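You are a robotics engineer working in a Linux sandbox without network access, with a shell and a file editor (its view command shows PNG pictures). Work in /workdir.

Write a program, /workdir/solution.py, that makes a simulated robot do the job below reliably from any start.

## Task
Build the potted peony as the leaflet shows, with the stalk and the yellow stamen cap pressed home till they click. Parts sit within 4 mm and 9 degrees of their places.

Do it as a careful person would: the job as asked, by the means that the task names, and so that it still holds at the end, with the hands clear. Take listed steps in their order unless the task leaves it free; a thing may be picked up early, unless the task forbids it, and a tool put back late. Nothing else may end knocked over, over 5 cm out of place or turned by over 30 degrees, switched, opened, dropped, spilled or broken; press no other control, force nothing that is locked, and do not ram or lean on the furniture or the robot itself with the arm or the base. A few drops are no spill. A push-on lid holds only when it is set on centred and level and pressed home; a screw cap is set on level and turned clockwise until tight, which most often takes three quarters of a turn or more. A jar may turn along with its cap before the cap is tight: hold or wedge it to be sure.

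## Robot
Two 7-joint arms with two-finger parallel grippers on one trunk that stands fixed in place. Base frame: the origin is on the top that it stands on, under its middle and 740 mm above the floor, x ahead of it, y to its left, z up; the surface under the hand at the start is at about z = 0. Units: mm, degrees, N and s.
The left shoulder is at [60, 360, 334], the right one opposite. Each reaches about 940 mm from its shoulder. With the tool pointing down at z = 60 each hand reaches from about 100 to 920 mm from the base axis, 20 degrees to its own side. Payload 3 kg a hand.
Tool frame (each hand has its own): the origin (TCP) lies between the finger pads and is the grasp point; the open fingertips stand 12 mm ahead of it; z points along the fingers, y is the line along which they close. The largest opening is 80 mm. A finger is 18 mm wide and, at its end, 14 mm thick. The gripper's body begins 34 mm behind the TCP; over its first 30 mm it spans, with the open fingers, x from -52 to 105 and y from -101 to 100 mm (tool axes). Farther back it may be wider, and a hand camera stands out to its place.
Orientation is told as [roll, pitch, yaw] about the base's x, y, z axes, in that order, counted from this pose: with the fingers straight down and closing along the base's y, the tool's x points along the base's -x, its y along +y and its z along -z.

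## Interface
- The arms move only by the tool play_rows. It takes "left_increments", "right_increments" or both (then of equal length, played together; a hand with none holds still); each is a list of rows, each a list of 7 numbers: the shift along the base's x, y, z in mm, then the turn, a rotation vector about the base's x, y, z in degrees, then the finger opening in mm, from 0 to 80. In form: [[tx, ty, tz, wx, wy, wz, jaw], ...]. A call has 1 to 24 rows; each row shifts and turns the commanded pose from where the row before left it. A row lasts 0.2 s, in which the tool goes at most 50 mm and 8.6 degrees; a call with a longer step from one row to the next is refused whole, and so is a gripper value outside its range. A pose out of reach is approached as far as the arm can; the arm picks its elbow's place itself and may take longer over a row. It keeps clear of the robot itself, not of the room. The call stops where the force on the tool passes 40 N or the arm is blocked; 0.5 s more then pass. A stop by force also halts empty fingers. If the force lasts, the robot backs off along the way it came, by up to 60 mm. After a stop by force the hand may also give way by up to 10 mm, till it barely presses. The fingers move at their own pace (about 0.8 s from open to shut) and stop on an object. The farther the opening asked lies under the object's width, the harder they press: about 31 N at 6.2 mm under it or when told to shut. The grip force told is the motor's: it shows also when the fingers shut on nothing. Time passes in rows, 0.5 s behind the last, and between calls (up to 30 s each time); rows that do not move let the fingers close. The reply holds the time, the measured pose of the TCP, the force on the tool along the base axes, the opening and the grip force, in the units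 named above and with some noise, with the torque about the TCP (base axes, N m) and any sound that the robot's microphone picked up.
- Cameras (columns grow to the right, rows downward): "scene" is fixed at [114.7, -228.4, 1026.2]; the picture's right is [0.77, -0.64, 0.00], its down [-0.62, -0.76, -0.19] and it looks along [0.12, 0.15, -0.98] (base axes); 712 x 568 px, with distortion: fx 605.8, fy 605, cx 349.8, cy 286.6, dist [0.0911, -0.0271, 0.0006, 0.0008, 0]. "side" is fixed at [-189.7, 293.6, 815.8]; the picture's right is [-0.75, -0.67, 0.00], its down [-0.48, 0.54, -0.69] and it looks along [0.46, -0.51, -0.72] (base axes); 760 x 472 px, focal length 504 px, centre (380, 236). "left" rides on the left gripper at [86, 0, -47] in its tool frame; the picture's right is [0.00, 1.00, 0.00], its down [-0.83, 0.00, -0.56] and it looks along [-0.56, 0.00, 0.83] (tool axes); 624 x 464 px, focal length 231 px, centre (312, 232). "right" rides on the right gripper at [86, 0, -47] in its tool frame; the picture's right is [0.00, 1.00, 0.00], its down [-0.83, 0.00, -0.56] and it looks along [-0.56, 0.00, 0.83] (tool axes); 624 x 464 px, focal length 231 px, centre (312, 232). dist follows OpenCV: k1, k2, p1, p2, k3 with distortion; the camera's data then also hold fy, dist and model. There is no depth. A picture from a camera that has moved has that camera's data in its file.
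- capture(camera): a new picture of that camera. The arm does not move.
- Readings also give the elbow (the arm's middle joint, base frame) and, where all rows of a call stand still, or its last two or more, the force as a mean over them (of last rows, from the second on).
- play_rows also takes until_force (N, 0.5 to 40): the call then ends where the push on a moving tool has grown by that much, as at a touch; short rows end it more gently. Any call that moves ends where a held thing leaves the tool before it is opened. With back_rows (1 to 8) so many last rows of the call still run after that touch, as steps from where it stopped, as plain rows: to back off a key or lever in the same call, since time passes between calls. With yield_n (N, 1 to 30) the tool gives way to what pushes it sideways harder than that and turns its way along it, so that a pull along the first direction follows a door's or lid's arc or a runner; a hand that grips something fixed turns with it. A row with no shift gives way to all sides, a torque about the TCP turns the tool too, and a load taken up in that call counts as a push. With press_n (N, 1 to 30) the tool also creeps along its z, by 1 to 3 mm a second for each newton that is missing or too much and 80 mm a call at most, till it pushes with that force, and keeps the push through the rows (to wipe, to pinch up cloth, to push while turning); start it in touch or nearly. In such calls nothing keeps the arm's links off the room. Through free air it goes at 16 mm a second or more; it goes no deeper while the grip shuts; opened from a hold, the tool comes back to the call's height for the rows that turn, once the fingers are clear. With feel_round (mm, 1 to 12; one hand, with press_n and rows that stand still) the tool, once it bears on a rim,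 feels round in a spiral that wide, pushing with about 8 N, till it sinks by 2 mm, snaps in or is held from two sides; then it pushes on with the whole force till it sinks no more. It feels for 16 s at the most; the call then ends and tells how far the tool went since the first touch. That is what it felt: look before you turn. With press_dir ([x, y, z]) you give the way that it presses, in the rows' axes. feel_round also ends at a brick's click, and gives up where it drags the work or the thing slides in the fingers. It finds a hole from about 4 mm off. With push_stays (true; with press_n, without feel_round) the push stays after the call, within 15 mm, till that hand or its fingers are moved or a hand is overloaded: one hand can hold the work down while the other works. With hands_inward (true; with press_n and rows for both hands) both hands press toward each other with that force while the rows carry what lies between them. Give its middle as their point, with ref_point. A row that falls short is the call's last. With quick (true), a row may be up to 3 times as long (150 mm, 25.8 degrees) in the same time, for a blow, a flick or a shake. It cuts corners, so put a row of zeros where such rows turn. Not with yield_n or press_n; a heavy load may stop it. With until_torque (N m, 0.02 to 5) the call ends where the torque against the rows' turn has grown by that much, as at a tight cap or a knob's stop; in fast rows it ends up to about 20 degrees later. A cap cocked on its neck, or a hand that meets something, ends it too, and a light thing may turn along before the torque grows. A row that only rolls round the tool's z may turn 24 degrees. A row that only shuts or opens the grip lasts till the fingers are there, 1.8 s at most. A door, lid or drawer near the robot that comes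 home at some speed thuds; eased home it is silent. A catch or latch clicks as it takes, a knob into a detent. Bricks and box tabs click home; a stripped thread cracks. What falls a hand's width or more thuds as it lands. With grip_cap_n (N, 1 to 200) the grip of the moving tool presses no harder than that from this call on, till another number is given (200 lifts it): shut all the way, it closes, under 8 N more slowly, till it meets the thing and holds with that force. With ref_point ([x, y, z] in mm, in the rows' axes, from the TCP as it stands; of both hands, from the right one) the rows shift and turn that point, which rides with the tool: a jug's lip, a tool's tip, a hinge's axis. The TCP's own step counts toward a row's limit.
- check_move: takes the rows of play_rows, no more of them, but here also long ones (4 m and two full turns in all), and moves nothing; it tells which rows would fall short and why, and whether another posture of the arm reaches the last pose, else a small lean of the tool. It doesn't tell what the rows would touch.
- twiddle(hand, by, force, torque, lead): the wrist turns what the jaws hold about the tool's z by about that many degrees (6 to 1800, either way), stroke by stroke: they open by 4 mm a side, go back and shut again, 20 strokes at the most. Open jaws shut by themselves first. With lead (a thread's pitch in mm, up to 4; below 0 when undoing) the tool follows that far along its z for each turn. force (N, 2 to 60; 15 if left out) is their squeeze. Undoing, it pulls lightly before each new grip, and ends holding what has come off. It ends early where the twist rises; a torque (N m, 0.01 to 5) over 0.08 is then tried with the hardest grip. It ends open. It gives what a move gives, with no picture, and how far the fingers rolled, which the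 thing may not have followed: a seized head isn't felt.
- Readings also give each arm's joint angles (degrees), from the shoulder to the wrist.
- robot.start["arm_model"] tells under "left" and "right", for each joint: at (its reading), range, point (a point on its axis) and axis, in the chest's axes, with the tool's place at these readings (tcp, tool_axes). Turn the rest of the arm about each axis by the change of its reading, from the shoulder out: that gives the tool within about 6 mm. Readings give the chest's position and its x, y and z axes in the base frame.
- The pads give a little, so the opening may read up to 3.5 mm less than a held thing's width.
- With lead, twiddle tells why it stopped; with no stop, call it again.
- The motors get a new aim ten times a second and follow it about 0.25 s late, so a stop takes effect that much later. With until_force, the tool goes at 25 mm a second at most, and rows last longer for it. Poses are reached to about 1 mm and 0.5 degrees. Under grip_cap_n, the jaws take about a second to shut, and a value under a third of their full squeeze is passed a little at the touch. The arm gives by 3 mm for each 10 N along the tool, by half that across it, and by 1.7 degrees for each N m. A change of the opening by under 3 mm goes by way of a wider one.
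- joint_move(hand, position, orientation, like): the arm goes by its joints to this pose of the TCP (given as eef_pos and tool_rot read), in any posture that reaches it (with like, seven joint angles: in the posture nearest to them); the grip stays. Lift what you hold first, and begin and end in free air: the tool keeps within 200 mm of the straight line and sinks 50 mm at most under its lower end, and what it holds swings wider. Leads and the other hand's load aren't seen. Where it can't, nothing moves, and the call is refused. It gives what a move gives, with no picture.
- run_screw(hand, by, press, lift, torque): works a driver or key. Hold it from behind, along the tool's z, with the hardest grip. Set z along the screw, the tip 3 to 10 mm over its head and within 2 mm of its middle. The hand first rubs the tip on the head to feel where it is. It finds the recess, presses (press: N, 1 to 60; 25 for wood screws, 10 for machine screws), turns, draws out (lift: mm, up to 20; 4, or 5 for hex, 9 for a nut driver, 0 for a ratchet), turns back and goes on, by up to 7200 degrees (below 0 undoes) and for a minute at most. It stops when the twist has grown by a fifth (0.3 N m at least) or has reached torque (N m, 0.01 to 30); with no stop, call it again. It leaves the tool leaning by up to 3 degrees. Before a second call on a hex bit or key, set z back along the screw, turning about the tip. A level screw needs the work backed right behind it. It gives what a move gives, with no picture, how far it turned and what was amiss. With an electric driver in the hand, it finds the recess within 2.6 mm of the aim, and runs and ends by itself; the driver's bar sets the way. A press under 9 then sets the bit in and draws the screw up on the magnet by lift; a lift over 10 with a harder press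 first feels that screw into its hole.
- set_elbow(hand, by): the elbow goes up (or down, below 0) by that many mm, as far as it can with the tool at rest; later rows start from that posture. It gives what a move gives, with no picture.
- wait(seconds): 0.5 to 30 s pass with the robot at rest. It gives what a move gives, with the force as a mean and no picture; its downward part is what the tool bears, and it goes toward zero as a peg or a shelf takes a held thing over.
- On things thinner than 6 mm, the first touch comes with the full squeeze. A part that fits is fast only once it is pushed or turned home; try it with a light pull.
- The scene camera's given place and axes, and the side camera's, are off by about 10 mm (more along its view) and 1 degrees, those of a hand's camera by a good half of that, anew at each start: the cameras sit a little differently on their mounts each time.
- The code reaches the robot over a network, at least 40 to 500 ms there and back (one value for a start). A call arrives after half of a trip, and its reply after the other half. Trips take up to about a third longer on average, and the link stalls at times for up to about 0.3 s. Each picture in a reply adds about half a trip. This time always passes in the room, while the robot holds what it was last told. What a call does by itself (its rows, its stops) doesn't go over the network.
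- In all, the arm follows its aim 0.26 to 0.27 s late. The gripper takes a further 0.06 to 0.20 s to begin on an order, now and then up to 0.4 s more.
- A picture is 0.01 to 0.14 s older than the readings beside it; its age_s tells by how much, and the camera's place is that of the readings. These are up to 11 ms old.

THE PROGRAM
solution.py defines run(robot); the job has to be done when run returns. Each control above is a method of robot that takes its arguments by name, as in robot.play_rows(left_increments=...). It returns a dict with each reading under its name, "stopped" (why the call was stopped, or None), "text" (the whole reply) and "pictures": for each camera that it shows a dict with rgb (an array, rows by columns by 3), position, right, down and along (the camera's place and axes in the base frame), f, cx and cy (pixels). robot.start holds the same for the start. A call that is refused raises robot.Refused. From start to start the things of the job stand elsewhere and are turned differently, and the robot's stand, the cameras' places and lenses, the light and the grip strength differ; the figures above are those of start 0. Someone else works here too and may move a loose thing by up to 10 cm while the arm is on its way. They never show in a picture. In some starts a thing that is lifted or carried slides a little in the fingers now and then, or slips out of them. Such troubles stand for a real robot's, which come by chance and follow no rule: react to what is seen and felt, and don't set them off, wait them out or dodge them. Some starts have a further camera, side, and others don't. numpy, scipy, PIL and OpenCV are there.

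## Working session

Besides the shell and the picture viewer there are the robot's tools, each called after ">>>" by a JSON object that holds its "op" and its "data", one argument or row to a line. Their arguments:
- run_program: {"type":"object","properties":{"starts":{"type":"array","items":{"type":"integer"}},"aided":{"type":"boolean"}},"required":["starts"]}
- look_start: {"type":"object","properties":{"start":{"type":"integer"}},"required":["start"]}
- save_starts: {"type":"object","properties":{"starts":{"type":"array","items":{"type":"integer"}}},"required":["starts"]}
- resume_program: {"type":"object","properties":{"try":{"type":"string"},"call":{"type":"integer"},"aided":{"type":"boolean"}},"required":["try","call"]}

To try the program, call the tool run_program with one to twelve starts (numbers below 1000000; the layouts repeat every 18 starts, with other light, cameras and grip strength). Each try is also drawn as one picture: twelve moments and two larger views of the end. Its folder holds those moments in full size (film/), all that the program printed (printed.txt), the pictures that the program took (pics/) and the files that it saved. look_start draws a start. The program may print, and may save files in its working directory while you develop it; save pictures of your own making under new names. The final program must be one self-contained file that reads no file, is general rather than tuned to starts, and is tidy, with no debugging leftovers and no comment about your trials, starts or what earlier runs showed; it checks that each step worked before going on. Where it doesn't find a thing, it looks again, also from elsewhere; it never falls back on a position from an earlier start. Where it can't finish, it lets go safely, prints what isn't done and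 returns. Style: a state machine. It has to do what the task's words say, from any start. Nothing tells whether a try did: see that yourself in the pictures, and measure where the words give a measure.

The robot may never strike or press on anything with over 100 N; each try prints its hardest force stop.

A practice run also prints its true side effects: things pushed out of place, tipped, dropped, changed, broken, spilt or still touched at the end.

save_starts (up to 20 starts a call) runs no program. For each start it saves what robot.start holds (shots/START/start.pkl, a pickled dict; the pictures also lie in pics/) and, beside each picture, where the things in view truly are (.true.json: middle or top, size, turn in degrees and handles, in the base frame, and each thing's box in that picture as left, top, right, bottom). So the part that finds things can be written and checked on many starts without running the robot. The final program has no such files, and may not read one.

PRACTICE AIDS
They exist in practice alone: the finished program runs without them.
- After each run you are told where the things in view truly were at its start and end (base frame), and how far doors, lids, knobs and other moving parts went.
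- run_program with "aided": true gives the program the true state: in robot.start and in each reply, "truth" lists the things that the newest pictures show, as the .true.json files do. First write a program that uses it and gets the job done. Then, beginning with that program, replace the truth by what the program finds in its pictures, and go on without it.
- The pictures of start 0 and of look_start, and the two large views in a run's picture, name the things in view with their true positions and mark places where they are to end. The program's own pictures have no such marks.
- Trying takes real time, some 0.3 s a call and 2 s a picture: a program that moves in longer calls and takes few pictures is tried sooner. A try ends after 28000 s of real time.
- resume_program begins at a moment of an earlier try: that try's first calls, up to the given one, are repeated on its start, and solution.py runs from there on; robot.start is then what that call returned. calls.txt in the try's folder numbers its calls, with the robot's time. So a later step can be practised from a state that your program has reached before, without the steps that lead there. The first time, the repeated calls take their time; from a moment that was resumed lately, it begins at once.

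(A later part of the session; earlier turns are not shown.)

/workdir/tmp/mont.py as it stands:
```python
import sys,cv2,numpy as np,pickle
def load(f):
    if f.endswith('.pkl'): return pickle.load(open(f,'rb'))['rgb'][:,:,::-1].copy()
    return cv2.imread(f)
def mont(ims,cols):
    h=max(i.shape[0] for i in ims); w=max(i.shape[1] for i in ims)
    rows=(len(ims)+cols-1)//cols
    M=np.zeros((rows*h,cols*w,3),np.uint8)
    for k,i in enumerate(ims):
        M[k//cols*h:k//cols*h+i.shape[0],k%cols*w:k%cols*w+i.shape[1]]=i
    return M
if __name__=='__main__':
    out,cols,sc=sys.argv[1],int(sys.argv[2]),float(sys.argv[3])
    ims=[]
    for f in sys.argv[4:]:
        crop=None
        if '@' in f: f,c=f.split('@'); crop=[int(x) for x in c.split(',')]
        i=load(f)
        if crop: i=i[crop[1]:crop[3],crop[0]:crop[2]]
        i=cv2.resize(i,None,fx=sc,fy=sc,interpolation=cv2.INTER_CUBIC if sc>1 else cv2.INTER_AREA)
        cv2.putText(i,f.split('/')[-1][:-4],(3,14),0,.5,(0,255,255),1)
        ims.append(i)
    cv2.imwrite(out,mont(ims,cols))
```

>>> {"op": "run_program", "data": {
  "starts": [18,19,22,28,33,24],
  "aided": true
}}

```text
start 18: the program ran to its end; ended at 2007 s after 970 calls; force stops 0; side effects: none; picture: runs/018_start18/film.png
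truly, at the start (base frame, mm): weighted pot middle [264.0, -161.0, 41.0], turned 142.0 degrees; large leaf spray middle [381.0, 130.0, 18.0], turned -90.0 degrees; stem sleeve middle [365.0, -173.0, 21.0], turned -142.0 degrees; small leaf spray middle [242.0, 156.0, 18.0], turned -91.0 degrees; stem sleeve middle [157.0, 55.0, 6.0], turned -86.0 degrees; calyx middle [252.0, 51.0, 15.0], turned 56.0 degrees; large petal ring middle [296.0, -317.0, 24.0], turned -4.0 degrees; medium petal ring middle [112.0, -34.0, 16.0], turned 174.0 degrees; small petal ring middle [81.0, -156.0, 14.0], turned 63.0 degrees; flower stalk middle [429.0, -299.0, 113.0], turned -90.0 degrees; stamen cap middle [159.0, 138.0, 8.0], turned -90.0 degrees; leaflet middle [575.0, -50.0, 133.0], turned -90.0 degrees; teal t-shirt middle [443.0, -522.0, 26.0]; shirt basket middle [445.0, -530.0, 30.0], turned -90.0 degrees; peony board middle [315.0, -50.0, 18.0], turned -90.0 degrees
truly, at the end (base frame, mm): weighted pot middle [265.0, -161.0, 41.0], turned 141.0 degrees; large leaf spray middle [279.0, -167.0, 110.0], turned -29.0 degrees; stem sleeve middle [265.0, -160.0, 128.0], turned -155.0 degrees; small leaf spray middle [266.0, -172.0, 150.0], turned -89.0 degrees; stem sleeve middle [265.0, -160.0, 169.0], turned -116.0 degrees; calyx middle [267.0, -162.0, 189.0], turned -32.0 degrees; large petal ring middle [265.0, -161.0, 212.0], turned -70.0 degrees; medium petal ring middle [265.0, -161.0, 228.0], turned 98.0 degrees; small petal ring middle [266.0, -162.0, 241.0], turned 63.0 degrees; flower stalk middle [265.0, -161.0, 149.0], turned -60.0 degrees; stamen cap middle [363.0, 145.0, 18.0], turned 162.0 degrees; folded teal t-shirt middle [400.0, 365.0, 31.0], turned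 -89.0 degrees; folded teal t-shirt middle [410.0, 370.0, 10.0], turned -91.0 degrees; teal t-shirt middle [443.0, -522.0, 26.0]; shirt basket middle [445.0, -530.0, 30.0], turned -90.0 degrees; leaflet middle [592.0, 445.0, 843.0], turned -90.0 degrees
] z[-0.059 -0.01   0.998]
[1926.1 c928]   eyes [(-61, 130), (-99, 172)]
[1926.1 c928]   in hand [ 0.72  0.34 -0.19] tilt 3.30 tcp r,h 2.72 21.52 lean 3.06 was 3.68
[1926.1 c928]   plant [ 0.01  0.09 -0.37] [ 265.17 -160.13  254.44]
[1926.1 c928] thread ['stamen cap'] left s152 cpu 480
[1937.5 c933]   threaded 5 -1.74 [-0.7, 0.1, 1.1] 13.80
stamen cap: it did not go on
[1937.5 c933] recover ['stamen cap'] left s153 cpu 481
[1939.7 c934] carry ['stamen cap'] left s154 cpu 481
[1944.1 c936] joints off left [ 65.41   3.8    2.75 112.29   0.96  66.78  -6.97] [-5.51  0.    5.75  0.01 -0.56  0.12  0.27]
[1945.1 c937] aim ['stamen cap'] left s155 cpu 481
[1955.0 c944]   fit [140, 141] [0.68 0.54] [42. 42.] [26.] [ 265.2 -159.9    8.1] z[0. 0. 1.]
[1955.0 c944]   fit [140, 141] [0.6  0.62] [50. 47.] [16. 16. 16. 11.] [ 265.3 -159.6  316.8] z[-0.011 -0.056  0.998]
[1955.0 c944]   eyes [(-60, 132), (-99, 134)]
[1955.0 c944]   in hand [ 0.28  0.63 -0.24] tilt 3.11 tcp r,h 1.90 21.39 lean 2.64 was 3.06
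[1955.0 c944]   plant [ 0.01  0.26 -0.33] [ 265.18 -159.87  254.11]
[1955.0 c944] thread ['stamen cap'] left s156 cpu 487
[1966.3 c949]   threaded 5 -2.10 [-0.5, -0.1, 1.8] 13.80
stamen cap: it did not go on
[1966.3 c949] recover ['stamen cap'] left s157 cpu 487
[1968.2 c950] carry ['stamen cap'] left s158 cpu 487
[1972.5 c952] joints off left [ 62.99   2.52   4.82 114.42   2.54  63.94 -22.84] [-4.99 -0.02  5.18  0.18 -0.24 -0.14  0.34]
[1973.5 c953] aim ['stamen cap'] left s159 cpu 487
[1981.5 c957] joints off right [ 14.44   0.82  -9.72 121.23  14.52 120.69 112.84] [-5.14 -0.12  5.22  0.07 -0.12 -0.09 -0.14]
[1983.7 c960]   fit [142, 143] [0.64 0.63] [42. 42.] [28.] [ 265.2 -160.1    8.3] z[ 0. -0.  1.]
[1983.7 c960]   fit [142, 143] [0.59 0.58] [48. 38.] [16. 15. 16. 15.] [ 263.5 -160.7  315.5] z[0.212 0.138 0.967]
[1983.7 c960]   eyes [(-61, 171), (-1, 168)]
[1983.7 c960]   in hand [-1.02 -1.32 -0.02] tilt 14.70 tcp r,h 4.46 20.92 lean 12.47 was 2.64
[1983.7 c960]   plant [ 0.09 -0.25  0.2 ] [ 265.27 -160.12  254.31]
[1983.7 c960] thread ['stamen cap'] left s160 cpu 492
stamen cap: the hand has no room to thread it
[1983.7 c960] recover ['stamen cap'] left s161 cpu 492
[1983.7 c960] move_aside ['stamen cap'] left s162 cpu 492
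[1996.0 c964] joints off left [ 32.75   4.35   2.47 158.64 -11.32  19.95   7.64] [ 7.25  0.05 -7.07  0.16  1.52 -0.15 -0.84]
[2002.7 c968] finish ['stamen cap'] left s163 cpu 493
Not done: stamen cap
[2007.3 c970] cpu 491.92 pictures 143 MB 313

start 19: the program ran to its end; ended at 250 s after 128 calls; force stops 0; side effects: peony inner is still touched; picture: runs/018_start19/film.png
truly, at the start (base frame, mm): weighted pot middle [254.0, 36.0, 41.0], turned -171.0 degrees; large leaf spray middle [381.0, 230.0, 18.0], turned -90.0 degrees; stem sleeve middle [218.0, -42.0, 21.0], turned 80.0 degrees; small leaf spray middle [165.0, 265.0, 18.0], turned -173.0 degrees; stem sleeve middle [272.0, 313.0, 21.0], turned 41.0 degrees; calyx middle [158.0, 148.0, 9.0], turned 170.0 degrees; large petal ring middle [385.0, -90.0, 24.0], turned -90.0 degrees; medium petal ring middle [210.0, -182.0, 24.0], turned -162.0 degrees; small petal ring middle [96.0, 10.0, 14.0], turned 5.0 degrees; flower stalk middle [429.0, -199.0, 113.0], turned -90.0 degrees; stamen cap middle [338.0, 51.0, 18.0], turned 17.0 degrees; folded teal t-shirt middle [400.0, 465.0, 31.0], turned -89.0 degrees; leaflet middle [575.0, 50.0, 133.0], turned -90.0 degrees; folded teal t-shirt middle [410.0, 469.0, 10.0], turned -91.0 degrees; teal t-shirt middle [443.0, -422.0, 26.0]; peony board middle [315.0, 50.0, 18.0], turned -90.0 degrees
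truly, at the end (base frame, mm): weighted pot middle [254.0, 36.0, 41.0], turned -171.0 degrees; large leaf spray middle [381.0, 230.0, 18.0], turned -90.0 degrees; stem sleeve middle [322.0, -200.0, 21.0], turned 93.0 degrees; small leaf spray middle [165.0, 265.0, 18.0], turned -173.0 degrees; stem sleeve middle [272.0, 313.0, 21.0], turned 41.0 degrees; calyx middle [158.0, 148.0, 9.0], turned 170.0 degrees; large petal ring middle [385.0, -90.0, 24.0], turned -90.0 degrees; medium petal ring middle [210.0, -182.0, 24.0], turned -162.0 degrees; small petal ring middle [138.0, 69.0, 84.0], turned 5.0 degrees; flower stalk middle [429.0, -199.0, 113.0], turned -90.0 degrees; stamen cap middle [338.0, 51.0, 18.0], turned 17.0 degrees; peony board middle [315.0, 50.0, 18.0], turned -90.0 degrees; folded teal t-shirt middle [400.0, 465.0, 31.0], turned -89.0 degrees; folded teal t-shirt middle [410.0, 469.0, 10.0], turned -91.0 degrees; leaflet middle [575.0, 50.0, 133.0], turned -90.0 degrees
 move_aside ['small petal ring'] right s26 cpu 82
[249.4 c128]   options 0 right
small petal ring: no free way for the arm
[249.4 c128] recover ['small petal ring'] right s27 cpu 82
[249.4 c128] move_aside ['small petal ring'] right s28 cpu 82
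[249.4 c128]   options 0 right
small petal ring: no free way for the arm
[249.4 c128] recover ['small petal ring'] right s29 cpu 82
[249.4 c128] move_aside ['small petal ring'] right s30 cpu 82
[249.4 c128]   options 0 right
small petal ring: no free way for the arm
[249.4 c128] recover ['small petal ring'] right s31 cpu 82
[249.4 c128] move_aside ['small petal ring'] right s32 cpu 82
[249.4 c128]   options 0 right
small petal ring: no free way for the arm
[249.4 c128] recover ['small petal ring'] right s33 cpu 82
[249.4 c128] move_aside ['small petal ring'] right s34 cpu 82
[249.4 c128]   options 0 right
small petal ring: no free way for the arm
[249.4 c128] recover ['small petal ring'] right s35 cpu 82
[249.4 c128] move_aside ['small petal ring'] right s36 cpu 82
[249.4 c128]   options 0 right
small petal ring: no free way for the arm
[249.4 c128] recover ['small petal ring'] right s37 cpu 82
[249.4 c128] move_aside ['small petal ring'] right s38 cpu 82
[249.4 c128]   options 0 right
small petal ring: no free way for the arm
[249.4 c128] recover ['small petal ring'] right s39 cpu 82
[249.4 c128] move_aside ['small petal ring'] right s40 cpu 82
[249.4 c128]   options 0 right
small petal ring: no free way for the arm
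[249.4 c128] recover ['small petal ring'] right s41 cpu 82
[249.4 c128] move_aside ['small petal ring'] right s42 cpu 82
[249.4 c128]   options 0 right
small petal ring: no free way for the arm
[249.4 c128] recover ['small petal ring'] right s43 cpu 82
[249.4 c128] finish ['small petal ring'] right s44 cpu 82
[249.4 c128]   options 0 right
small petal ring: no free way for the arm
[249.4 c128] recover ['small petal ring'] right s45 cpu 82
[249.4 c128] finish ['small petal ring'] right s46 cpu 82
[249.4 c128]   options 0 right
small petal ring: no free way for the arm
[249.4 c128] recover ['small petal ring'] right s47 cpu 82
[249.4 c128] finish ['small petal ring'] right s48 cpu 82
[249.4 c128]   options 0 right
small petal ring: no free way for the arm
[249.4 c128] recover ['small petal ring'] right s49 cpu 82
Not done: stalk, large leaf spray, lower sleeve, small leaf spray, upper sleeve, calyx, large petal ring, medium petal ring, small petal ring, stamen cap
[249.4 c128] cpu 80.08 pictures 26 MB 305

start 22: the program ran to its end; ended at 1196 s after 666 calls; force stops 0; side effects: none; picture: runs/018_start22/film.png
truly, at the start (base frame, mm): weighted pot middle [314.0, 43.0, 41.0], turned -54.0 degrees; large leaf spray middle [381.0, 230.0, 18.0], turned -90.0 degrees; stem sleeve middle [109.0, -12.0, 13.0], turned -145.0 degrees; small leaf spray middle [60.0, 201.0, 10.0], turned -119.0 degrees; stem sleeve middle [261.0, 196.0, 21.0], turned -99.0 degrees; calyx middle [188.0, 138.0, 15.0], turned -24.0 degrees; large petal ring middle [345.0, -155.0, 24.0], turned -174.0 degrees; medium petal ring middle [207.0, -163.0, 24.0], turned -35.0 degrees; small petal ring middle [176.0, 21.0, 22.0], turned 127.0 degrees; flower stalk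 middle [432.0, -201.0, 113.0], turned -90.0 degrees; stamen cap middle [346.0, -73.0, 18.0], turned -45.0 degrees; leaflet middle [575.0, 50.0, 133.0], turned -90.0 degrees; teal t-shirt middle [443.0, -422.0, 26.0]; shirt basket middle [445.0, -430.0, 30.0], turned -90.0 degrees; folded teal t-shirt middle [400.0, 465.0, 31.0], turned -89.0 degrees; folded teal t-shirt middle [410.0, 469.0, 10.0], turned -91.0 degrees
truly, at the end (base frame, mm): weighted pot middle [314.0, 43.0, 41.0], turned -54.0 degrees; large leaf spray middle [325.0, 34.0, 110.0], turned -43.0 degrees; stem sleeve middle [314.0, 43.0, 169.0], turned 157.0 degrees; small leaf spray middle [305.0, 51.0, 150.0], turned 137.0 degrees; stem sleeve middle [314.0, 43.0, 128.0], turned -82.0 degrees; calyx middle [312.0, 42.0, 189.0], turned -148.0 degrees; large petal ring middle [314.0, 43.0, 212.0], turned 82.0 degrees; medium petal ring middle [314.0, 42.0, 228.0], turned 149.0 degrees; small petal ring middle [314.0, 43.0, 241.0], turned 143.0 degrees; flower stalk middle [314.0, 43.0, 149.0], turned -60.0 degrees; stamen cap middle [314.0, 43.0, 257.0], turned -74.0 degrees; folded teal t-shirt middle [400.0, 465.0, 31.0], turned -89.0 degrees; folded teal t-shirt middle [410.0, 469.0, 10.0], turned -91.0 degrees; teal t-shirt middle [443.0, -422.0, 26.0]; shirt basket middle [445.0, -430.0, 30.0], turned -90.0 degrees
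64 -1.1 ] tilt 0.58 tcp r,h 0.79 21.80 lean 0.58 was 0.00
[1089.1 c606]   plant sought 0.33 522 [314.2  43.3   7.5] z[ 0. -0.  1.]
stamen cap: the plant is not where it was seen
[1089.1 c606] recover ['stamen cap'] right s100 cpu 268
[1089.1 c606] carry ['stamen cap'] right s101 cpu 268
[1099.1 c609] aim ['stamen cap'] right s102 cpu 269
[1107.7 c616]   fit [92, 93] [0.5  0.42] [42. 42.] [14.] [313.9  43.3   9.1] z[ 0. -0.  1.]
[1107.7 c616]   fit [92, 93] [0.57 0.75] [55. 43.] [31. 32. 31. 30.] [314.4  44.  316.9] z[0.001 0.021 1.   ]
[1107.7 c616]   eyes [(99, 135), (40, 131)]
[1107.7 c616]   in hand [-0.33  0.44 -1.5 ] tilt 1.21 tcp r,h 0.97 21.49 lean 1.21 was 0.00
[1107.7 c616]   plant sought 0.34 521 [314.2  43.3   7.5] z[ 0. -0.  1.]
stamen cap: the plant is not where it was seen
[1107.7 c616] recover ['stamen cap'] right s103 cpu 276
[1107.7 c616] carry ['stamen cap'] right s104 cpu 276
[1117.8 c619] aim ['stamen cap'] right s105 cpu 276
[1127.4 c625] joints off left [ 80.27 -56.81 -44.57 157.8  148.31 -19.66 -63.  ] [ 1.23 -1.59  1.07  1.1  -5.61 -0.74  6.8 ]
[1128.2 c627]   fit [94, 95] [0.49 0.53] [42. 42.] [18.] [313.6  42.6   8.5] z[ 0. -0.  1.]
[1128.2 c627]   fit [94, 95] [0.68 0.59] [53. 53.] [32. 32. 31. 31.] [314.5  43.5 316.7] z[0.001 0.023 1.   ]
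[1128.2 c627]   eyes [(60, 134), (119, 135)]
[1128.2 c627]   in hand [ 0.2   0.25 -1.21] tilt 1.34 tcp r,h 0.47 21.78 lean 1.34 was 0.00
[1128.2 c627]   plant [-0.55 -0.7   0.98] [313.68  42.57 254.47]
[1128.2 c627] thread ['stamen cap'] right s106 cpu 280
[1137.2 c631]   threaded 7 7.15 [-0.6, 0.1, -0.8] 14.30
[1137.2 c631] release ['stamen cap'] right s107 cpu 280
[1140.8 c634] check ['stamen cap'] right s108 cpu 280
[1147.7 c638] joints off left [  83.25  -51.47  -44.43  157.15  141.93   -7.03 -115.  ] [-0.55 -0.13  2.53  1.55 -7.53  0.23  9.6 ]
[1155.5 c644]   fit [96, 97] [0.8  0.75] [79. 80.] [87.] [313.7  42.9 246.9] z[-0.023  0.014  1.   ]
[1155.5 c644]   seat [0.05 0.33 1.92] 1.56 0.13
[1155.5 c644] press_cap ['stamen cap'] right s109 cpu 282
[1174.1 c653] heard snap
[1174.1 c653]   pressed [0.72 0.53 9.43] [-0.7, 0.4, 0.4]
[1175.8 c654] check ['stamen cap'] right s110 cpu 282
[1191.6 c665]   fit [98, 99] [0.59 0.71] [79. 80.] [62.] [313.8  43.  246.8] z[-0.004  0.016  1.   ]
[1191.6 c665]   seat [0.15 0.38 1.85] 0.94 0.18
[1191.6 c665] next_part ['stamen cap'] right s111 cpu 284
[1191.6 c665] finish [] right s112 cpu 284
The peony is built.
[1195.5 c666] cpu 282.06 pictures 99 MB 412

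start 28: the program ran to its end; ended at 1219 s after 622 calls; force stops 0; side effects: none; picture: runs/018_start28/film.png
truly, at the start (base frame, mm): weighted pot middle [196.0, 7.0, 38.0], turned 5.0 degrees; large leaf spray middle [446.0, 142.0, 18.0], turned -179.0 degrees; stem sleeve middle [312.0, 293.0, 6.0], turned -179.0 degrees; small leaf spray middle [217.0, 177.0, 18.0], turned -138.0 degrees; stem sleeve middle [469.0, -18.0, 21.0], turned -13.0 degrees; calyx middle [154.0, -141.0, 7.0], turned 128.0 degrees; large petal ring middle [430.0, -159.0, 24.0], turned 85.0 degrees; medium petal ring middle [249.0, -319.0, 16.0], turned 64.0 degrees; small petal ring middle [319.0, -141.0, 22.0], turned 36.0 degrees; flower stalk middle [479.0, -249.0, 113.0], turned -90.0 degrees; stamen cap middle [312.0, 18.0, 18.0], turned 38.0 degrees; leaflet middle [625.0, 0.0, 133.0], turned -90.0 degrees; teal t-shirt middle [493.0, -472.0, 26.0]; folded teal t-shirt middle [450.0, 415.0, 31.0], turned -89.0 degrees; shirt basket middle [495.0, -480.0, 30.0], turned -90.0 degrees; folded teal t-shirt middle [460.0, 419.0, 10.0], turned -91.0 degrees
truly, at the end (base frame, mm): weighted pot middle [178.0, 6.0, 33.0], turned 8.0 degrees; large leaf spray middle [182.0, 21.0, 102.0], turned 71.0 degrees; stem sleeve middle [178.0, 6.0, 120.0], turned 143.0 degrees; small leaf spray middle [189.0, 10.0, 142.0], turned 10.0 degrees; stem sleeve middle [177.0, 6.0, 161.0], turned -76.0 degrees; calyx middle [177.0, 4.0, 181.0], turned -81.0 degrees; large petal ring middle [178.0, 6.0, 204.0], turned -38.0 degrees; medium petal ring middle [177.0, 6.0, 220.0], turned -53.0 degrees; small petal ring middle [177.0, 6.0, 233.0], turned -53.0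 degrees; flower stalk middle [178.0, 6.0, 141.0], turned -29.0 degrees; stamen cap middle [178.0, 6.0, 247.0], turned 79.0 degrees; folded teal t-shirt middle [450.0, 415.0, 31.0], turned -89.0 degrees; folded teal t-shirt middle [460.0, 419.0, 10.0], turned -91.0 degrees; teal t-shirt middle [493.0, -472.0, 26.0]; shirt basket middle [495.0, -480.0, 30.0], turned -90.0 degrees
nt [-0.62  0.1  -0.15] [176.94   6.17 245.54]
[1051.1 c536] thread ['small petal ring'] right s96 cpu 210
[1061.8 c540]   threaded 13 12.96 [-0.5, 0.2, -0.1] 55.30
[1061.8 c540] release ['small petal ring'] right s97 cpu 210
[1065.8 c543] check ['small petal ring'] right s98 cpu 210
[1065.8 c543] no route
[1065.8 c543]   options 3 right
[1084.1 c552]   fit [88, 89] [0.79 0.78] [69. 69.] [96.] [177.3   6.  219.6] z[0.033 0.015 0.999]
[1084.1 c552]   seat [ 0.37 -0.17 -0.42] 2.06 0.01
[1084.1 c552] next_part ['small petal ring'] right s99 cpu 215
[1084.1 c552] find ['stamen cap'] right s100 cpu 215
[1092.7 c558]   fit [90, 91] [0.99 0.93] [77. 78.] [96. 96. 96. 96.] [312.   14.6   7.9] z[-0.005  0.012  1.   ]
[1092.7 c558] pick ['stamen cap'] left s101 cpu 220
[1107.1 c563]   still at [0.77] [116] [ 0. -1.  0.]
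[1114.0 c567]   shut 14.10 15 [-0.42  1.14  0.1 ] 0.00
[1116.8 c569] carry ['stamen cap'] left s102 cpu 221
[1125.7 c573] aim ['stamen cap'] left s103 cpu 222
[1141.7 c582]   fit [93, 94] [0.69 0.43] [42. 42.] [22.] [177.8   6.3   0.6] z[-0. -0.  1.]
[1141.7 c582]   fit [93, 94] [0.62 0.87] [55. 39.] [43. 43. 43. -5.] [176.    5.9 308.5] z[ 0.009 -0.005  1.   ]
[1141.7 c582]   eyes [(-61, 132), (41, 133)]
[1141.7 c582]   in hand [-0.37 -0.72 -1.13] tilt 0.49 tcp r,h 0.74 21.87 lean 0.49 was 0.00
[1141.7 c582]   plant [0.74 0.03 1.07] [177.68   6.21 246.61]
[1141.7 c582] thread ['stamen cap'] left s104 cpu 227
[1150.7 c585]   threaded 7 6.98 [-0.3, 0.1, -0.5] 14.30
[1150.7 c585] release ['stamen cap'] left s105 cpu 228
[1154.8 c588] check ['stamen cap'] left s106 cpu 228
[1154.8 c589] refused it found no way there; nothing moved
[1157.7 c591] refused it found no way there; nothing moved
[1176.9 c603]   fit [95, 96] [0.75 0.75] [80. 79.] [80.] [177.8   6.4 238.9] z[0.008 0.016 1.   ]
[1176.9 c603]   seat [0.08 0.18 1.78] 1.01 0.06
[1176.9 c603] press_cap ['stamen cap'] left s107 cpu 230
[1194.1 c610] heard snap
[1194.1 c610]   pressed [ 1.02 -0.71  8.19] [0.3, -0.7, 0.9]
[1195.9 c611] check ['stamen cap'] left s108 cpu 230
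[1211.1 c620]   fit [97, 98] [0.67 0.74] [79. 79.] [75.] [177.5   6.  237.9] z[0.015 0.028 0.999]
[1211.1 c620]   seat [-0.22 -0.24  0.79] 1.83 0.00
[1211.1 c620] next_part ['stamen cap'] left s109 cpu 232
[1211.1 c620] finish [] left s110 cpu 232
[1216.0 c621] joints off right [ 20.78  -1.46  28.23 138.87 -92.92  77.75   9.56] [ 7.72 -0.04 -7.73  0.03 -0.18 -0.05 -0.26]
The peony is built.
[1219.2 c622] cpu 229.92 pictures 98 MB 303

start 33: the program ran to its end; ended at 957 s after 549 calls; force stops 0; side effects: none; picture: runs/018_start33/film.png
truly, at the start (base frame, mm): weighted pot middle [297.0, -67.0, 41.0], turned -173.0 degrees; large leaf spray middle [431.0, 180.0, 18.0], turned -90.0 degrees; stem sleeve middle [408.0, 99.0, 21.0], turned -78.0 degrees; small leaf spray middle [248.0, 279.0, 13.0], turned -104.0 degrees; stem sleeve middle [443.0, 275.0, 21.0], turned 169.0 degrees; calyx middle [279.0, 139.0, 15.0], turned 32.0 degrees; large petal ring middle [435.0, -140.0, 24.0], turned -90.0 degrees; medium petal ring middle [274.0, -194.0, 24.0], turned 97.0 degrees; small petal ring middle [232.0, -325.0, 14.0], turned 98.0 degrees; flower stalk middle [481.0, -251.0, 113.0], turned -90.0 degrees; stamen cap middle [201.0, -41.0, 8.0], turned -70.0 degrees; leaflet middle [625.0, 0.0, 133.0], turned -90.0 degrees; teal t-shirt middle [493.0, -472.0, 26.0]; shirt basket middle [495.0, -480.0, 30.0], turned -90.0 degrees; folded teal t-shirt middle [450.0, 415.0, 31.0], turned -89.0 degrees; folded teal t-shirt middle [460.0, 419.0, 10.0], turned -91.0 degrees
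truly, at the end (base frame, mm): weighted pot middle [297.0, -67.0, 41.0], turned -173.0 degrees; large leaf spray middle [289.0, -54.0, 111.0], turned 117.0 degrees; stem sleeve middle [298.0, -67.0, 130.0], turned -34.0 degrees; small leaf spray middle [387.0, 293.0, 14.0], turned 79.0 degrees; stem sleeve middle [443.0, 275.0, 21.0], turned 169.0 degrees; calyx middle [279.0, 139.0, 15.0], turned 32.0 degrees; large petal ring middle [435.0, -140.0, 24.0], turned -90.0 degrees; medium petal ring middle [274.0, -194.0, 24.0], turned 97.0 degrees; small petal ring middle [232.0, -325.0, 14.0], turned 98.0 degrees; flower stalk middle [297.0, -67.0, 150.0], turned -46.0 degrees; stamen cap middle [201.0, -41.0, 8.0], turned -70.0 degrees; folded teal t-shirt middle [450.0, 415.0, 31.0], turned -89.0 degrees; folded teal t-shirt middle [460.0, 419.0, 10.0], turned -91.0 degrees; teal t-shirt middle [493.0, -472.0, 26.0]; shirt basket middle [495.0, -480.0, 30.0], turned -90.0 degrees
n 26.60 0.91 [278. 138.]
[771.9 c468]   spot yellow 8 0.43 [202. -40.]
[771.9 c468]   spot green 7 0.91 [444. 276.]
[771.9 c468] find ['small leaf spray'] left s80 cpu 216
[792.7 c477]   fit [73, 74] [0.85 0.53] [72. 72.] [28. 28. 27. 27.] [381.9 280.1   9.7] z[0.192 0.173 0.966]
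[792.7 c477] pick ['small leaf spray'] left s81 cpu 225
small leaf spray: neither hand can get at it
[803.1 c478] recover ['small leaf spray'] left s82 cpu 229
[803.1 c478] find ['small leaf spray'] left s83 cpu 229
[816.1 c482] joints off left [  16.67    9.07    2.38  147.88    1.66   47.83 -107.  ] [-5.27  0.03  5.12 -0.18 -1.06  0.37  0.6 ]
[816.8 c484]   fit [75, 76] [0.68 0.72] [72. 72.] [24. 25. 31. 28.] [382.9 281.6   9.3] z[0.104 0.05  0.993]
[816.8 c484] pick ['small leaf spray'] left s84 cpu 238
[831.9 c488]   still at [0.37] [154] [0. 0. 0.]
[839.3 c494]   shut 0.00 25 [ 0.26 -0.1   0.43] 16.51
small leaf spray: it is not in the fingers, which read 0.0 mm
[839.3 c494] recover ['small leaf spray'] left s85 cpu 238
[843.0 c497] find ['small leaf spray'] left s86 cpu 239
[851.0 c499] joints off left [  22.97   -5.49  -12.48  160.73   -4.79   45.6  -195.  ] [-5.87  0.09  6.18  0.07  0.69 -0.3  -0.2 ]
[856.7 c504]   fit [78, 79] [0.62 0.67] [72. 72.] [25. 23. 18. 25.] [384.6 281.    9.6] z[-0.04   0.081  0.996]
[856.7 c504] pick ['small leaf spray'] left s87 cpu 247
[870.6 c507]   still at [0.31] [163] [1. 0. 0.]
[878.1 c513]   shut 0.00 25 [-1.    0.07  0.41] 5.18
small leaf spray: it is not in the fingers, which read 0.0 mm
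[878.1 c513] recover ['small leaf spray'] left s88 cpu 248
[881.8 c516] find ['small leaf spray'] left s89 cpu 248
[899.2 c527]   fit [81, 82] [0.92 0.85] [72. 72.] [52. 58. 55. 59.] [383.2 280.8   9.3] z[0.08  0.088 0.993]
[899.2 c527] pick ['small leaf spray'] right s90 cpu 257
small leaf spray: neither hand can get at it
[914.0 c530] recover ['small leaf spray'] right s91 cpu 260
[914.0 c530] find ['small leaf spray'] right s92 cpu 260
[927.0 c538]   fit [83, 84] [0.78 0.82] [72. 72.] [38. 45. 42. 45.] [385.1 280.2   9.7] z[-0.034  0.143  0.989]
[927.0 c538] pick ['small leaf spray'] right s93 cpu 268
[950.6 c546]   still at [0.27] [168] [0. 0. 0.]
small leaf spray: it has moved
[950.6 c546] recover ['small leaf spray'] left s94 cpu 270
[950.6 c546] finish ['small leaf spray'] left s95 cpu 270
Not done: small leaf spray, upper sleeve, calyx, large petal ring, medium petal ring, small petal ring, stamen cap
[957.1 c549] cpu 268.20 pictures 85 MB 330

start 24: the program ran to its end; ended at 1259 s after 686 calls; force stops 0; side effects: none; picture: runs/018_start24/film.png
truly, at the start (base frame, mm): weighted pot middle [448.0, 93.0, 41.0], turned -151.0 degrees; large leaf spray middle [430.0, 280.0, 18.0], turned -90.0 degrees; stem sleeve middle [443.0, 184.0, 21.0], turned 179.0 degrees; small leaf spray middle [290.0, 337.0, 18.0], turned 6.0 degrees; stem sleeve middle [168.0, 74.0, 13.0], turned -18.0 degrees; calyx middle [172.0, 242.0, 7.0], turned -93.0 degrees; large petal ring middle [435.0, -40.0, 24.0], turned -90.0 degrees; medium petal ring middle [170.0, -210.0, 16.0], turned -171.0 degrees; small petal ring middle [248.0, 84.0, 22.0], turned 179.0 degrees; flower stalk middle [482.0, -151.0, 113.0], turned -90.0 degrees; stamen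 cap middle [601.0, -142.0, 10.0], turned -62.0 degrees; teal t-shirt middle [493.0, -372.0, 26.0]; shirt basket middle [495.0, -380.0, 30.0], turned -90.0 degrees; leaflet middle [625.0, 100.0, 133.0], turned -90.0 degrees; folded teal t-shirt middle [450.0, 515.0, 31.0], turned -89.0 degrees; peony board middle [365.0, 100.0, 18.0], turned -90.0 degrees
truly, at the end (base frame, mm): weighted pot middle [448.0, 93.0, 41.0], turned -151.0 degrees; large leaf spray middle [453.0, 79.0, 110.0], turned -72.0 degrees; stem sleeve middle [448.0, 94.0, 128.0], turned 14.0 degrees; small leaf spray middle [442.0, 104.0, 150.0], turned 113.0 degrees; stem sleeve middle [448.0, 93.0, 169.0], turned -107.0 degrees; calyx middle [450.0, 93.0, 189.0], turned 8.0 degrees; large petal ring middle [449.0, 93.0, 212.0], turned 31.0 degrees; medium petal ring middle [448.0, 93.0, 228.0], turned 158.0 degrees; small petal ring middle [448.0, 93.0, 241.0], turned 164.0 degrees; flower stalk middle [448.0, 93.0, 149.0], turned -60.0 degrees; stamen cap middle [448.0, 93.0, 255.0], turned 76.0 degrees; teal t-shirt middle [493.0, -372.0, 26.0]; folded teal t-shirt middle [450.0, 515.0, 31.0], turned -89.0 degrees; shirt basket middle [495.0, -380.0, 30.0], turned -90.0 degrees; folded teal t-shirt middle [460.0, 520.0, 10.0], turned -91.0 degrees
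['stamen cap'] right s102 cpu 231
[1115.9 c605]   still at [0.66] [116] [0. 1. 0.]
[1124.6 c611]   shut 14.30 15 [-0.3   0.01  0.6 ] 28.67
[1127.5 c613] carry ['stamen cap'] right s103 cpu 236
[1127.5 c613] move_aside ['stamen cap'] right s104 cpu 236
[1133.1 c615] joints off right [   4.1    -4.9    13.08  156.73  -50.6    81.41 -125.93] [ 5.3   0.1  -5.18  0.07 -0.4   0.39  0.43]
[1141.9 c620] find ['stamen cap'] right s105 cpu 237
[1145.1 c622] joints off right [  59.72    1.92   -7.33  154.44  -21.     44.14 -141.  ] [-5.52 -0.02  5.43 -0.04 -0.3   0.06  0.1 ]
[1152.7 c627]   fit [94, 95] [0.95 0.93] [77. 78.] [95. 95. 95. 95.] [ 352.5 -106.5    8.4] z[-0.003  0.004  1.   ]
[1152.7 c627] pick ['stamen cap'] right s106 cpu 242
[1163.3 c630]   still at [0.77] [116] [1. 0. 0.]
[1171.6 c636]   shut 14.10 15 [ 0.27 -1.05 -0.2 ] 0.00
[1174.2 c638] carry ['stamen cap'] right s107 cpu 243
[1180.2 c641] aim ['stamen cap'] right s108 cpu 244
[1189.9 c648]   fit [97, 98] [0.46 0.63] [42. 42.] [21.] [447.8  92.9   8.6] z[ 0. -0.  1.]
[1189.9 c648]   fit [97, 98] [0.63 0.7 ] [51. 41.] [37. 37. 38. 38.] [448.2  93.  317. ] z[-0.023  0.018  1.   ]
[1189.9 c648]   eyes [(97, 131), (37, 131)]
[1189.9 c648]   in hand [ 0.28 -0.16 -1.85] tilt 1.76 tcp r,h 0.64 21.94 lean 1.76 was 0.00
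[1189.9 c648]   plant [ 0.01 -0.27  1.02] [447.85  92.94 254.59]
[1189.9 c648] thread ['stamen cap'] right s109 cpu 248
[1200.4 c653]   threaded 5 5.53 [0.6, -0.5, -0.6] 14.10
[1200.4 c653] release ['stamen cap'] right s110 cpu 248
[1204.5 c656] check ['stamen cap'] right s111 cpu 248
[1218.3 c666]   fit [99, 100] [0.72 0.83] [80. 80.] [87.] [448.1  92.2 247. ] z[-0.005  0.021  1.   ]
[1218.3 c666]   seat [ 0.25 -0.71  1.94] 1.21 0.01
[1218.3 c666] press_cap ['stamen cap'] right s112 cpu 250
[1228.3 c670] joints off right [ 51.31   8.51  -1.99 108.33   0.33  63.17  19.1 ] [-6.01  0.39  6.29 -0.43 -0.93  0.53  0.6 ]
[1230.4 c671]   drift right [ 45.   9.   4. 108.  -1.  64.  20.] [ 0.  1. -0.  4. -0. -6.  0.] [ 4.  1. -5.  4.  1. -6. -0.]
[1235.8 c674] heard snap
[1235.8 c674]   pressed [-0.25  0.46  8.11] [-0.7, -0.3, 1.0]
[1237.5 c675] check ['stamen cap'] right s113 cpu 250
[1255.5 c685]   fit [101, 102] [0.64 0.75] [80. 79.] [70.] [448.3  92.8 245.5] z[-0.058  0.032  0.998]
[1255.5 c685]   seat [ 0.45 -0.12  0.41] 3.79 0.05
[1255.5 c685] next_part ['stamen cap'] right s114 cpu 252
[1255.5 c685] finish [] right s115 cpu 252
The peony is built.
[1259.2 c686] cpu 250.26 pictures 102 MB 304
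```

```bash
cd /workdir; grep -v "joints off\|drift\|  spot\|eyes\|refused" runs/018_start18/printed.txt | awk '/stamen cap/{f=1} f' | cut -c1-200 | sed -n '1,6p'; grep -n "find \['stamen cap'\]" runs/018_start18/printed.txt; grep -v "joints off\|drift\|  spot\|eyes\|refused" runs/018_start18/printed.txt | grep -v "^\[" | sort | uniq -c
```

```text
[189.4 c96] look_ahead ['stamen cap'] right s21 cpu 69
[189.4 c96] next_part ['stamen cap'] right s22 cpu 69
[189.4 c96] find ['stalk'] right s23 cpu 69
[197.6 c102]   fit [24, 25] [0.91 0.84] [66. 66.] [249.] [ 430.  -299.8    7.6] z[-0.014  0.007  1.   ]
[197.6 c102] pick ['stalk'] right s24 cpu 71
[204.6 c106]   still at [0.68] [242] [1. 0. 0.]
346:[1493.8 c726] find ['stamen cap'] right s120 cpu 378
355:[1564.7 c758] find ['stamen cap'] left s124 cpu 391
364:[1628.2 c785] find ['stamen cap'] left s128 cpu 410
372:[1691.7 c815] find ['stamen cap'] left s132 cpu 422
389:[1782.5 c863] find ['stamen cap'] left s140 cpu 437
      1 Not done: stamen cap
      1 small leaf spray: it is not where it was seen
      1 small leaf spray: the left arm was stopped on its way: stopped (left hand): the held thing left the tool; the commanded pose is now the measured one
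      1 small petal ring: it is not to be made out in the hand
      5 small petal ring: no free way for the arm
      3 stamen cap: it did not go on
      3 stamen cap: the hand has no room to thread it
```

```bash
cd /workdir; cat tmp/lib.py; for s in 19 22 28 33 24; do echo == $s; grep -v "^\[" runs/018_start$s/printed.txt | uniq -c; grep -h "STOPPED\|heard" runs/018_start$s/printed.txt | cut -c1-220; done
```

```text
import sys,glob,pickle,time,subprocess
sys.path[:0]=['/workdir/tmp']
from mont import mont
exec(''.join(open(f).read() for f in sorted(glob.glob('/workdir/src/[0-9]*.py')))+'\nif "run" not in globals(): run=None\n'+open('/workdir/src/dev_tail.py').read())
def pic(run,n,camera=None):
    d=pickle.load(open(f'{run}/p{n:03d}.pkl','rb')); p=Picture.__new__(Picture); p.__dict__.update(d); p.rgb=cv2.imdecode(d['png'],1)
    if camera is not None: p.camera=camera
    return p
def dumps(pattern,tag):
    for run in sorted(glob.glob('/workdir/runs/'+pattern)):
        for f in sorted(glob.glob(run+'/d[0-9]*.pkl')):
            d=pickle.load(open(f,'rb'))
            if d['tag']==tag:
                d['pictures']=[pic(run,n,c) for n,c in zip(d['pictures'],d['cameras'])]; d['run']=run.split('/')[-1]; d['file']=f.split('/')[-1][:-4]; yield d
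def label(im,t):
    im=np.ascontiguousarray(im); cv2.putText(im,t,(3,13),0,.42,(0,255,255),1); return im
def zoom(p,X,half=22,size=240,gamma=.7):
    uv=p.project(np.array(X,float)); r=half*p.focal/apply(inverse(p.camera),X)[2]
    M=np.array([[2*r/size,0,uv[0]-r],[0,2*r/size,uv[1]-r]])
    im=cv2.warpAffine(p.rgb[:,:,::-1],M,(size,size),flags=cv2.INTER_CUBIC|cv2.WARP_INVERSE_MAP)
    return (255*(im/255.)**gamma).astype(np.uint8),(lambda q:(q-uv+r)*size/(2*r))
def save(ims,cols,name='a'): cv2.imwrite(f'/workdir/tmp/{name}.png',mont(ims,cols))
def overlay(p,outline,P,half=22,size=240,X=None,text=''):
    X=apply(P,outline.points[0]*Z) if X is None else X
    im,m=zoom(p,X,half,size); im=np.ascontiguousarray(im)
    _,px,_,sh=outline.seen(p,P[None])
    for q in m(px[0][sh[0]]): cv2.circle(im,(int(q[0]*4),int(q[1]*4)),3,(255,0,255) if outline.__dict__.get('c') is None else (0,255,255),-1,shift=2)
    return label(im,text)
def tpose(t,h):
    c=np.array(t['centre'],float)
    if 'spray' in t['name']: c-=heading(t['yaw'])*(17 if 'large' in t['name'] else 12)
    c[2]=t['foot_top_z'][0]
    return pose(c)@turn(Z,float(t['yaw']))
== 19
     14 small petal ring: no free way for the arm
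      1 Not done: stalk, large leaf spray, lower sleeve, small leaf spray, upper sleeve, calyx, large petal ring, medium petal ring, small petal ring, stamen cap
== 22
      1 stalk: no free way for the arm
      2 stamen cap: the plant is not where it was seen
      1 The peony is built.
[220.9 c113] heard snap
[311.6 c160] heard thud
[415.7 c217] heard thud
[1174.1 c653] heard snap
== 28
      1 medium petal ring: the hand has no room to thread it
      1 small petal ring: it is not where it was seen
      1 The peony is built.
[213.4 c112] heard snap
[332.8 c165] heard thud
[427.3 c215] heard thud
[1194.1 c610] heard snap
== 33
      5 stamen cap: neither hand can get at it
      4 small leaf spray: no free way for the arm
      1 small leaf spray: it is not to be made out in the hand
      1 small leaf spray: the left arm was stopped on its way: stopped (left hand): the held thing left the tool; the commanded pose is now the measured one
      1 small leaf spray: neither hand can get at it
      2 small leaf spray: it is not in the fingers, which read 0.0 mm
      1 small leaf spray: neither hand can get at it
      1 small leaf spray: it has moved
      1 Not done: small leaf spray, upper sleeve, calyx, large petal ring, medium petal ring, small petal ring, stamen cap
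[289.3 c149] heard snap
[441.1 c237] heard pop
[743.5 c440] STOPPED joint_move stopped (left hand): the held thing left the tool; the commanded pose  [([455.5, 246.9, 155.9], 0.0)] None
== 24
      1 calyx: it is not seen in its place
      1 medium petal ring: the hand has no room to thread it
      1 The peony is built.
[248.2 c129] heard snap
[339.8 c176] heard thud
[427.2 c226] heard thud
[527.1 c276] heard thud
[1235.8 c674] heard snap
```

```bash
cd /workdir; grep -v "joints off\|  spot\|eyes\|refused" runs/018_start33/printed.txt | cut -c1-190 | sed -n '14,135p'
```

```text
[120.8 c68] look_ahead ['calyx'] right s10 cpu 52
[120.8 c68] next_part ['calyx'] right s11 cpu 52
[120.8 c68] look_ahead ['large petal ring'] right s12 cpu 52
[120.8 c68] next_part ['large petal ring'] right s13 cpu 52
[120.8 c68] look_ahead ['medium petal ring'] right s14 cpu 52
[120.8 c68] next_part ['medium petal ring'] right s15 cpu 53
[120.8 c68] look_ahead ['small petal ring'] right s16 cpu 53
[120.8 c68] next_part ['small petal ring'] right s17 cpu 53
[120.8 c68] look_ahead ['stamen cap'] right s18 cpu 53
[120.8 c68] find ['stamen cap'] right s19 cpu 53
[133.7 c76]   fit [21, 22] [0.74 0.6 ] [80. 79.] [58. 35. 69. 12.] [193.7 -43.5   8.4] z[ 0.938  0.341 -0.066]
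[141.6 c77] pick ['stamen cap'] right s20 cpu 59
stamen cap: neither hand can get at it
[141.6 c77] recover ['stamen cap'] right s21 cpu 62
[141.6 c77] find ['stamen cap'] right s22 cpu 62
[155.0 c84]   fit [23, 24] [0.62 0.8 ] [79. 80.] [58. 62. 12.  1.] [193.6 -43.6   7.8] z[ 0.937  0.346 -0.053]
[164.3 c86] pick ['stamen cap'] right s23 cpu 68
stamen cap: neither hand can get at it
[164.3 c86] recover ['stamen cap'] right s24 cpu 71
[164.3 c86] find ['stamen cap'] right s25 cpu 71
[178.1 c94]   fit [25, 26] [0.74 0.76] [79. 80.] [71. 82. 82. 71.] [193.5 -43.4   8.1] z[ 0.936  0.346 -0.066]
[185.9 c96] pick ['stamen cap'] right s26 cpu 75
stamen cap: neither hand can get at it
[185.9 c96] recover ['stamen cap'] right s27 cpu 78
[185.9 c96] find ['stamen cap'] right s28 cpu 78
[202.2 c104]   fit [27, 28] [0.7  0.53] [60. 80.] [47. 44. -3. 44.] [193.3 -43.7   7.4] z[ 0.934  0.355 -0.044]
[213.0 c106] pick ['stamen cap'] left s29 cpu 85
stamen cap: neither hand can get at it
[213.0 c106] recover ['stamen cap'] left s30 cpu 88
[213.0 c106] find ['stamen cap'] left s31 cpu 88
[229.3 c116]   fit [29, 30] [0.83 0.54] [79. 80.] [70. 63.  7. 72.] [193.6 -43.3   7.3] z[ 0.947  0.316 -0.054]
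[240.2 c118] pick ['stamen cap'] left s32 cpu 95
stamen cap: neither hand can get at it
[240.2 c118] recover ['stamen cap'] left s33 cpu 98
[240.2 c118] next_part ['stamen cap'] left s34 cpu 98
[240.2 c118] find ['stalk'] left s35 cpu 98
[250.2 c124]   fit [31, 32] [0.77 0.97] [66. 66.] [233.] [ 480.3 -250.3    7.8] z[ 0.009 -0.006  1.   ]
[250.2 c124] pick ['stalk'] right s36 cpu 99
[255.8 c128]   still at [0.7] [242] [0. 0. 0.]
[263.2 c134]   shut 7.00 7.50 [ 0.29 -0.43 -0.2 ] 0.00
[265.0 c135] carry ['stalk'] right s37 cpu 101
[268.1 c137] aim ['stalk'] right s38 cpu 101
[277.6 c144]   fit [34, 35] [1.14 1.15] [72. 72.] [324.] [297.2 -66.9   8.2] z[-0.001  0.     1.   ]
[277.6 c144]   fit [34, 35] [1.05 1.09] [37. 52.] [101.  57. 101. 101.] [293.8 -67.2 135.8] z[0.012 0.    1.   ]
[277.6 c144]   in hand [ 3.83  0.21 -0.36] tilt 0.86 tcp r,h 0.85 199.67 lean 0.86 was 0.00
[277.6 c144]   plant [-0.31  0.34  0.18] [296.79 -66.87 254.18]
[277.6 c144] thread ['stalk'] right s39 cpu 106
[289.3 c149] heard snap
[289.3 c149]   threaded 29 28.96 [1.1, -0.5, -2.5] 7.00
[289.3 c149] release ['stalk'] right s40 cpu 106
[293.0 c152] check ['stalk'] right s41 cpu 106
[304.7 c160]   fit [36, 37] [0.81 0.91] [66. 66.] [242.] [297.2 -67.5  44.1] z[-0.002  0.003  1.   ]
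[304.7 c160]   seat [ 0.17 -0.56 -0.11] 0.22 0.04
[304.7 c160] next_part ['stalk'] right s42 cpu 108
[304.7 c160] find ['large leaf spray'] right s43 cpu 108
[314.8 c166]   fit [38, 39] [0.82 0.84] [72. 72.] [210. 210. 210. 210.] [430.1 195.1   7.7] z[-0.003 -0.008  1.   ]
[314.8 c166] pick ['large leaf spray'] left s44 cpu 118
[328.4 c170]   still at [0.77] [192] [0. 0. 0.]
[335.9 c176]   shut 33.70 34 [ 0.58  0.8  -0.5 ] 0.00
[338.3 c178] carry ['large leaf spray'] left s45 cpu 119
[344.4 c181] aim ['large leaf spray'] left s46 cpu 119
[352.4 c188]   fit [41, 42] [0.59 0.93] [82. 82.] [75.] [296.9 -66.4   6.4] z[-0.002 -0.001  1.   ]
[352.4 c188]   fit [41, 42] [0.68 0.85] [72. 72.] [183. 183. 183. 183.] [290.5 -59.1 296.2] z[ 0.294 -0.278  0.915]
[352.4 c188]   in hand [-9.62 -0.58 19.63] tilt 23.76 tcp r,h 45.65 23.32 lean 23.76 was 0.00
[352.4 c188]   plant [-0.42  0.19 -1.66] [296.42 -66.6  252.41]
[352.4 c188] thread ['large leaf spray'] left s47 cpu 129
[370.1 c193]   threaded 35 36.83 [-1.0, -1.0, 1.1] 33.20
[370.1 c193] release ['large leaf spray'] left s48 cpu 129
[373.9 c196] check ['large leaf spray'] left s49 cpu 129
[386.7 c205]   fit [43, 44] [0.55 0.63] [72. 72.] [176.] [296.7 -67.   99.7] z[ 0.002 -0.007  1.   ]
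[386.7 c205]   seat [ 0.25 -0.42  0.79] 0.40 117.55
[386.7 c205] next_part ['large leaf spray'] left s50 cpu 132
[386.7 c205] find ['lower sleeve'] left s51 cpu 132
[400.3 c212]   fit [45, 46] [0.98 0.78] [104. 104.] [120.  97. 104.  87.] [408.1  99.1   7.6] z[-0.003 -0.004  1.   ]
[400.3 c212] pick ['lower sleeve'] left s52 cpu 138
[409.4 c216]   still at [0.92] [105] [0. 0. 0.]
[416.6 c222]   shut 13.30 13.50 [0.33 0.25 0.3 ] 0.00
[419.0 c224] carry ['lower sleeve'] left s53 cpu 139
[422.6 c226] aim ['lower sleeve'] left s54 cpu 139
[430.3 c232]   fit [48, 49] [0.82 0.93] [82. 82.] [95.] [296.9 -66.7   7. ] z[ 0. -0.  1.]
[430.3 c232]   fit [48, 49] [0.71 0.79] [71. 64.] [56. 60. 51. 56.] [296.4 -66.2 314.2] z[-0.089  0.043  0.995]
[430.3 c232]   in hand [0.74 0.01 0.37] tilt 5.69 tcp r,h 2.62 20.72 lean 5.69 was 0.00
[430.3 c232]   plant [ 0.5  -0.11  0.56] [296.92 -66.72 252.97]
[430.3 c232] thread ['lower sleeve'] left s55 cpu 143
[441.1 c237] heard pop
[441.1 c237]   threaded 35 18.59 [0.0, 0.5, -0.2] 13.30
[441.1 c237] release ['lower sleeve'] left s56 cpu 143
[444.5 c240] check ['lower sleeve'] left s57 cpu 144
[453.5 c248]   fit [50, 51] [0.7  0.67] [105. 106.] [81.] [297.7 -67.2 116.6] z[-0.    -0.009  1.   ]
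[453.5 c248]   seat [ 0.82 -0.51  1.17] 0.54 0.33
[453.5 c248] next_part ['lower sleeve'] left s58 cpu 145
[453.5 c248] find ['small leaf spray'] left s59 cpu 145
[472.5 c259]   fit [52, 53] [0.85 0.95] [72. 72.] [204. 203. 204. 204.] [250.1 288.9   1.1] z[0.01  0.195 0.981]
[472.5 c259] pick ['small leaf spray'] left s60 cpu 156
[501.8 c278]   options 3 left
small leaf spray: no free way for the arm
[501.8 c278] recover ['small leaf spray'] left s61 cpu 157
[501.8 c278] find ['small leaf spray'] left s62 cpu 157
[509.9 c285]   fit [54, 55] [0.61 0.75] [72. 72.] [168. 168. 168. 168.] [250.4 288.3   1.8] z[0.005 0.199 0.98 ]
[509.9 c285] pick ['small leaf spray'] left s63 cpu 166
[539.0 c310]   options 3 left
small leaf spray: no free way for the arm
[539.0 c310] recover ['small leaf spray'] left s64 cpu 168
[539.0 c310] find ['small leaf spray'] left s65 cpu 168
[548.7 c319]   fit [56, 57] [0.88 0.96] [72. 72.] [200. 200. 200. 199.] [250.  288.3   1.2] z[-0.001  0.204  0.979]
[548.7 c319] pick ['small leaf spray'] left s66 cpu 176
[570.0 c339]   options 3 left
small leaf spray: no free way for the arm
[570.0 c339] recover ['small leaf spray'] left s67 cpu 177
[570.0 c339] find ['small leaf spray'] left s68 cpu 177
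[592.8 c350]   fit [58, 59] [0.84 0.89] [72. 72.] [191. 191. 191. 191.] [249.9 288.6   0.9] z[0.005 0.197 0.98 ]
[592.8 c350] pick ['small leaf spray'] right s69 cpu 186
[640.8 c385]   options 3 left
small leaf spray: no free way for the arm
[640.8 c385] recover ['small leaf spray'] left s70 cpu 187
[640.8 c385] find ['small leaf spray'] left s71 cpu 187
[665.5 c397]   fit [60, 61] [0.8  0.92] [72. 72.] [187. 188. 187. 188.] [250.3 288.4   1.1] z[-0.    0.2   0.98]
[665.5 c397] pick ['small leaf spray'] right s72 cpu 196
[698.8 c414]   still at [0.74] [152] [0. 0. 0.]
[706.1 c420]   shut 24.10 25 [-0.16  0.12 -0.32] 10.25
[708.6 c422] carry ['small leaf spray'] left s73 cpu 198
[721.6 c431] aim ['small leaf spray'] left s74 cpu 198
```

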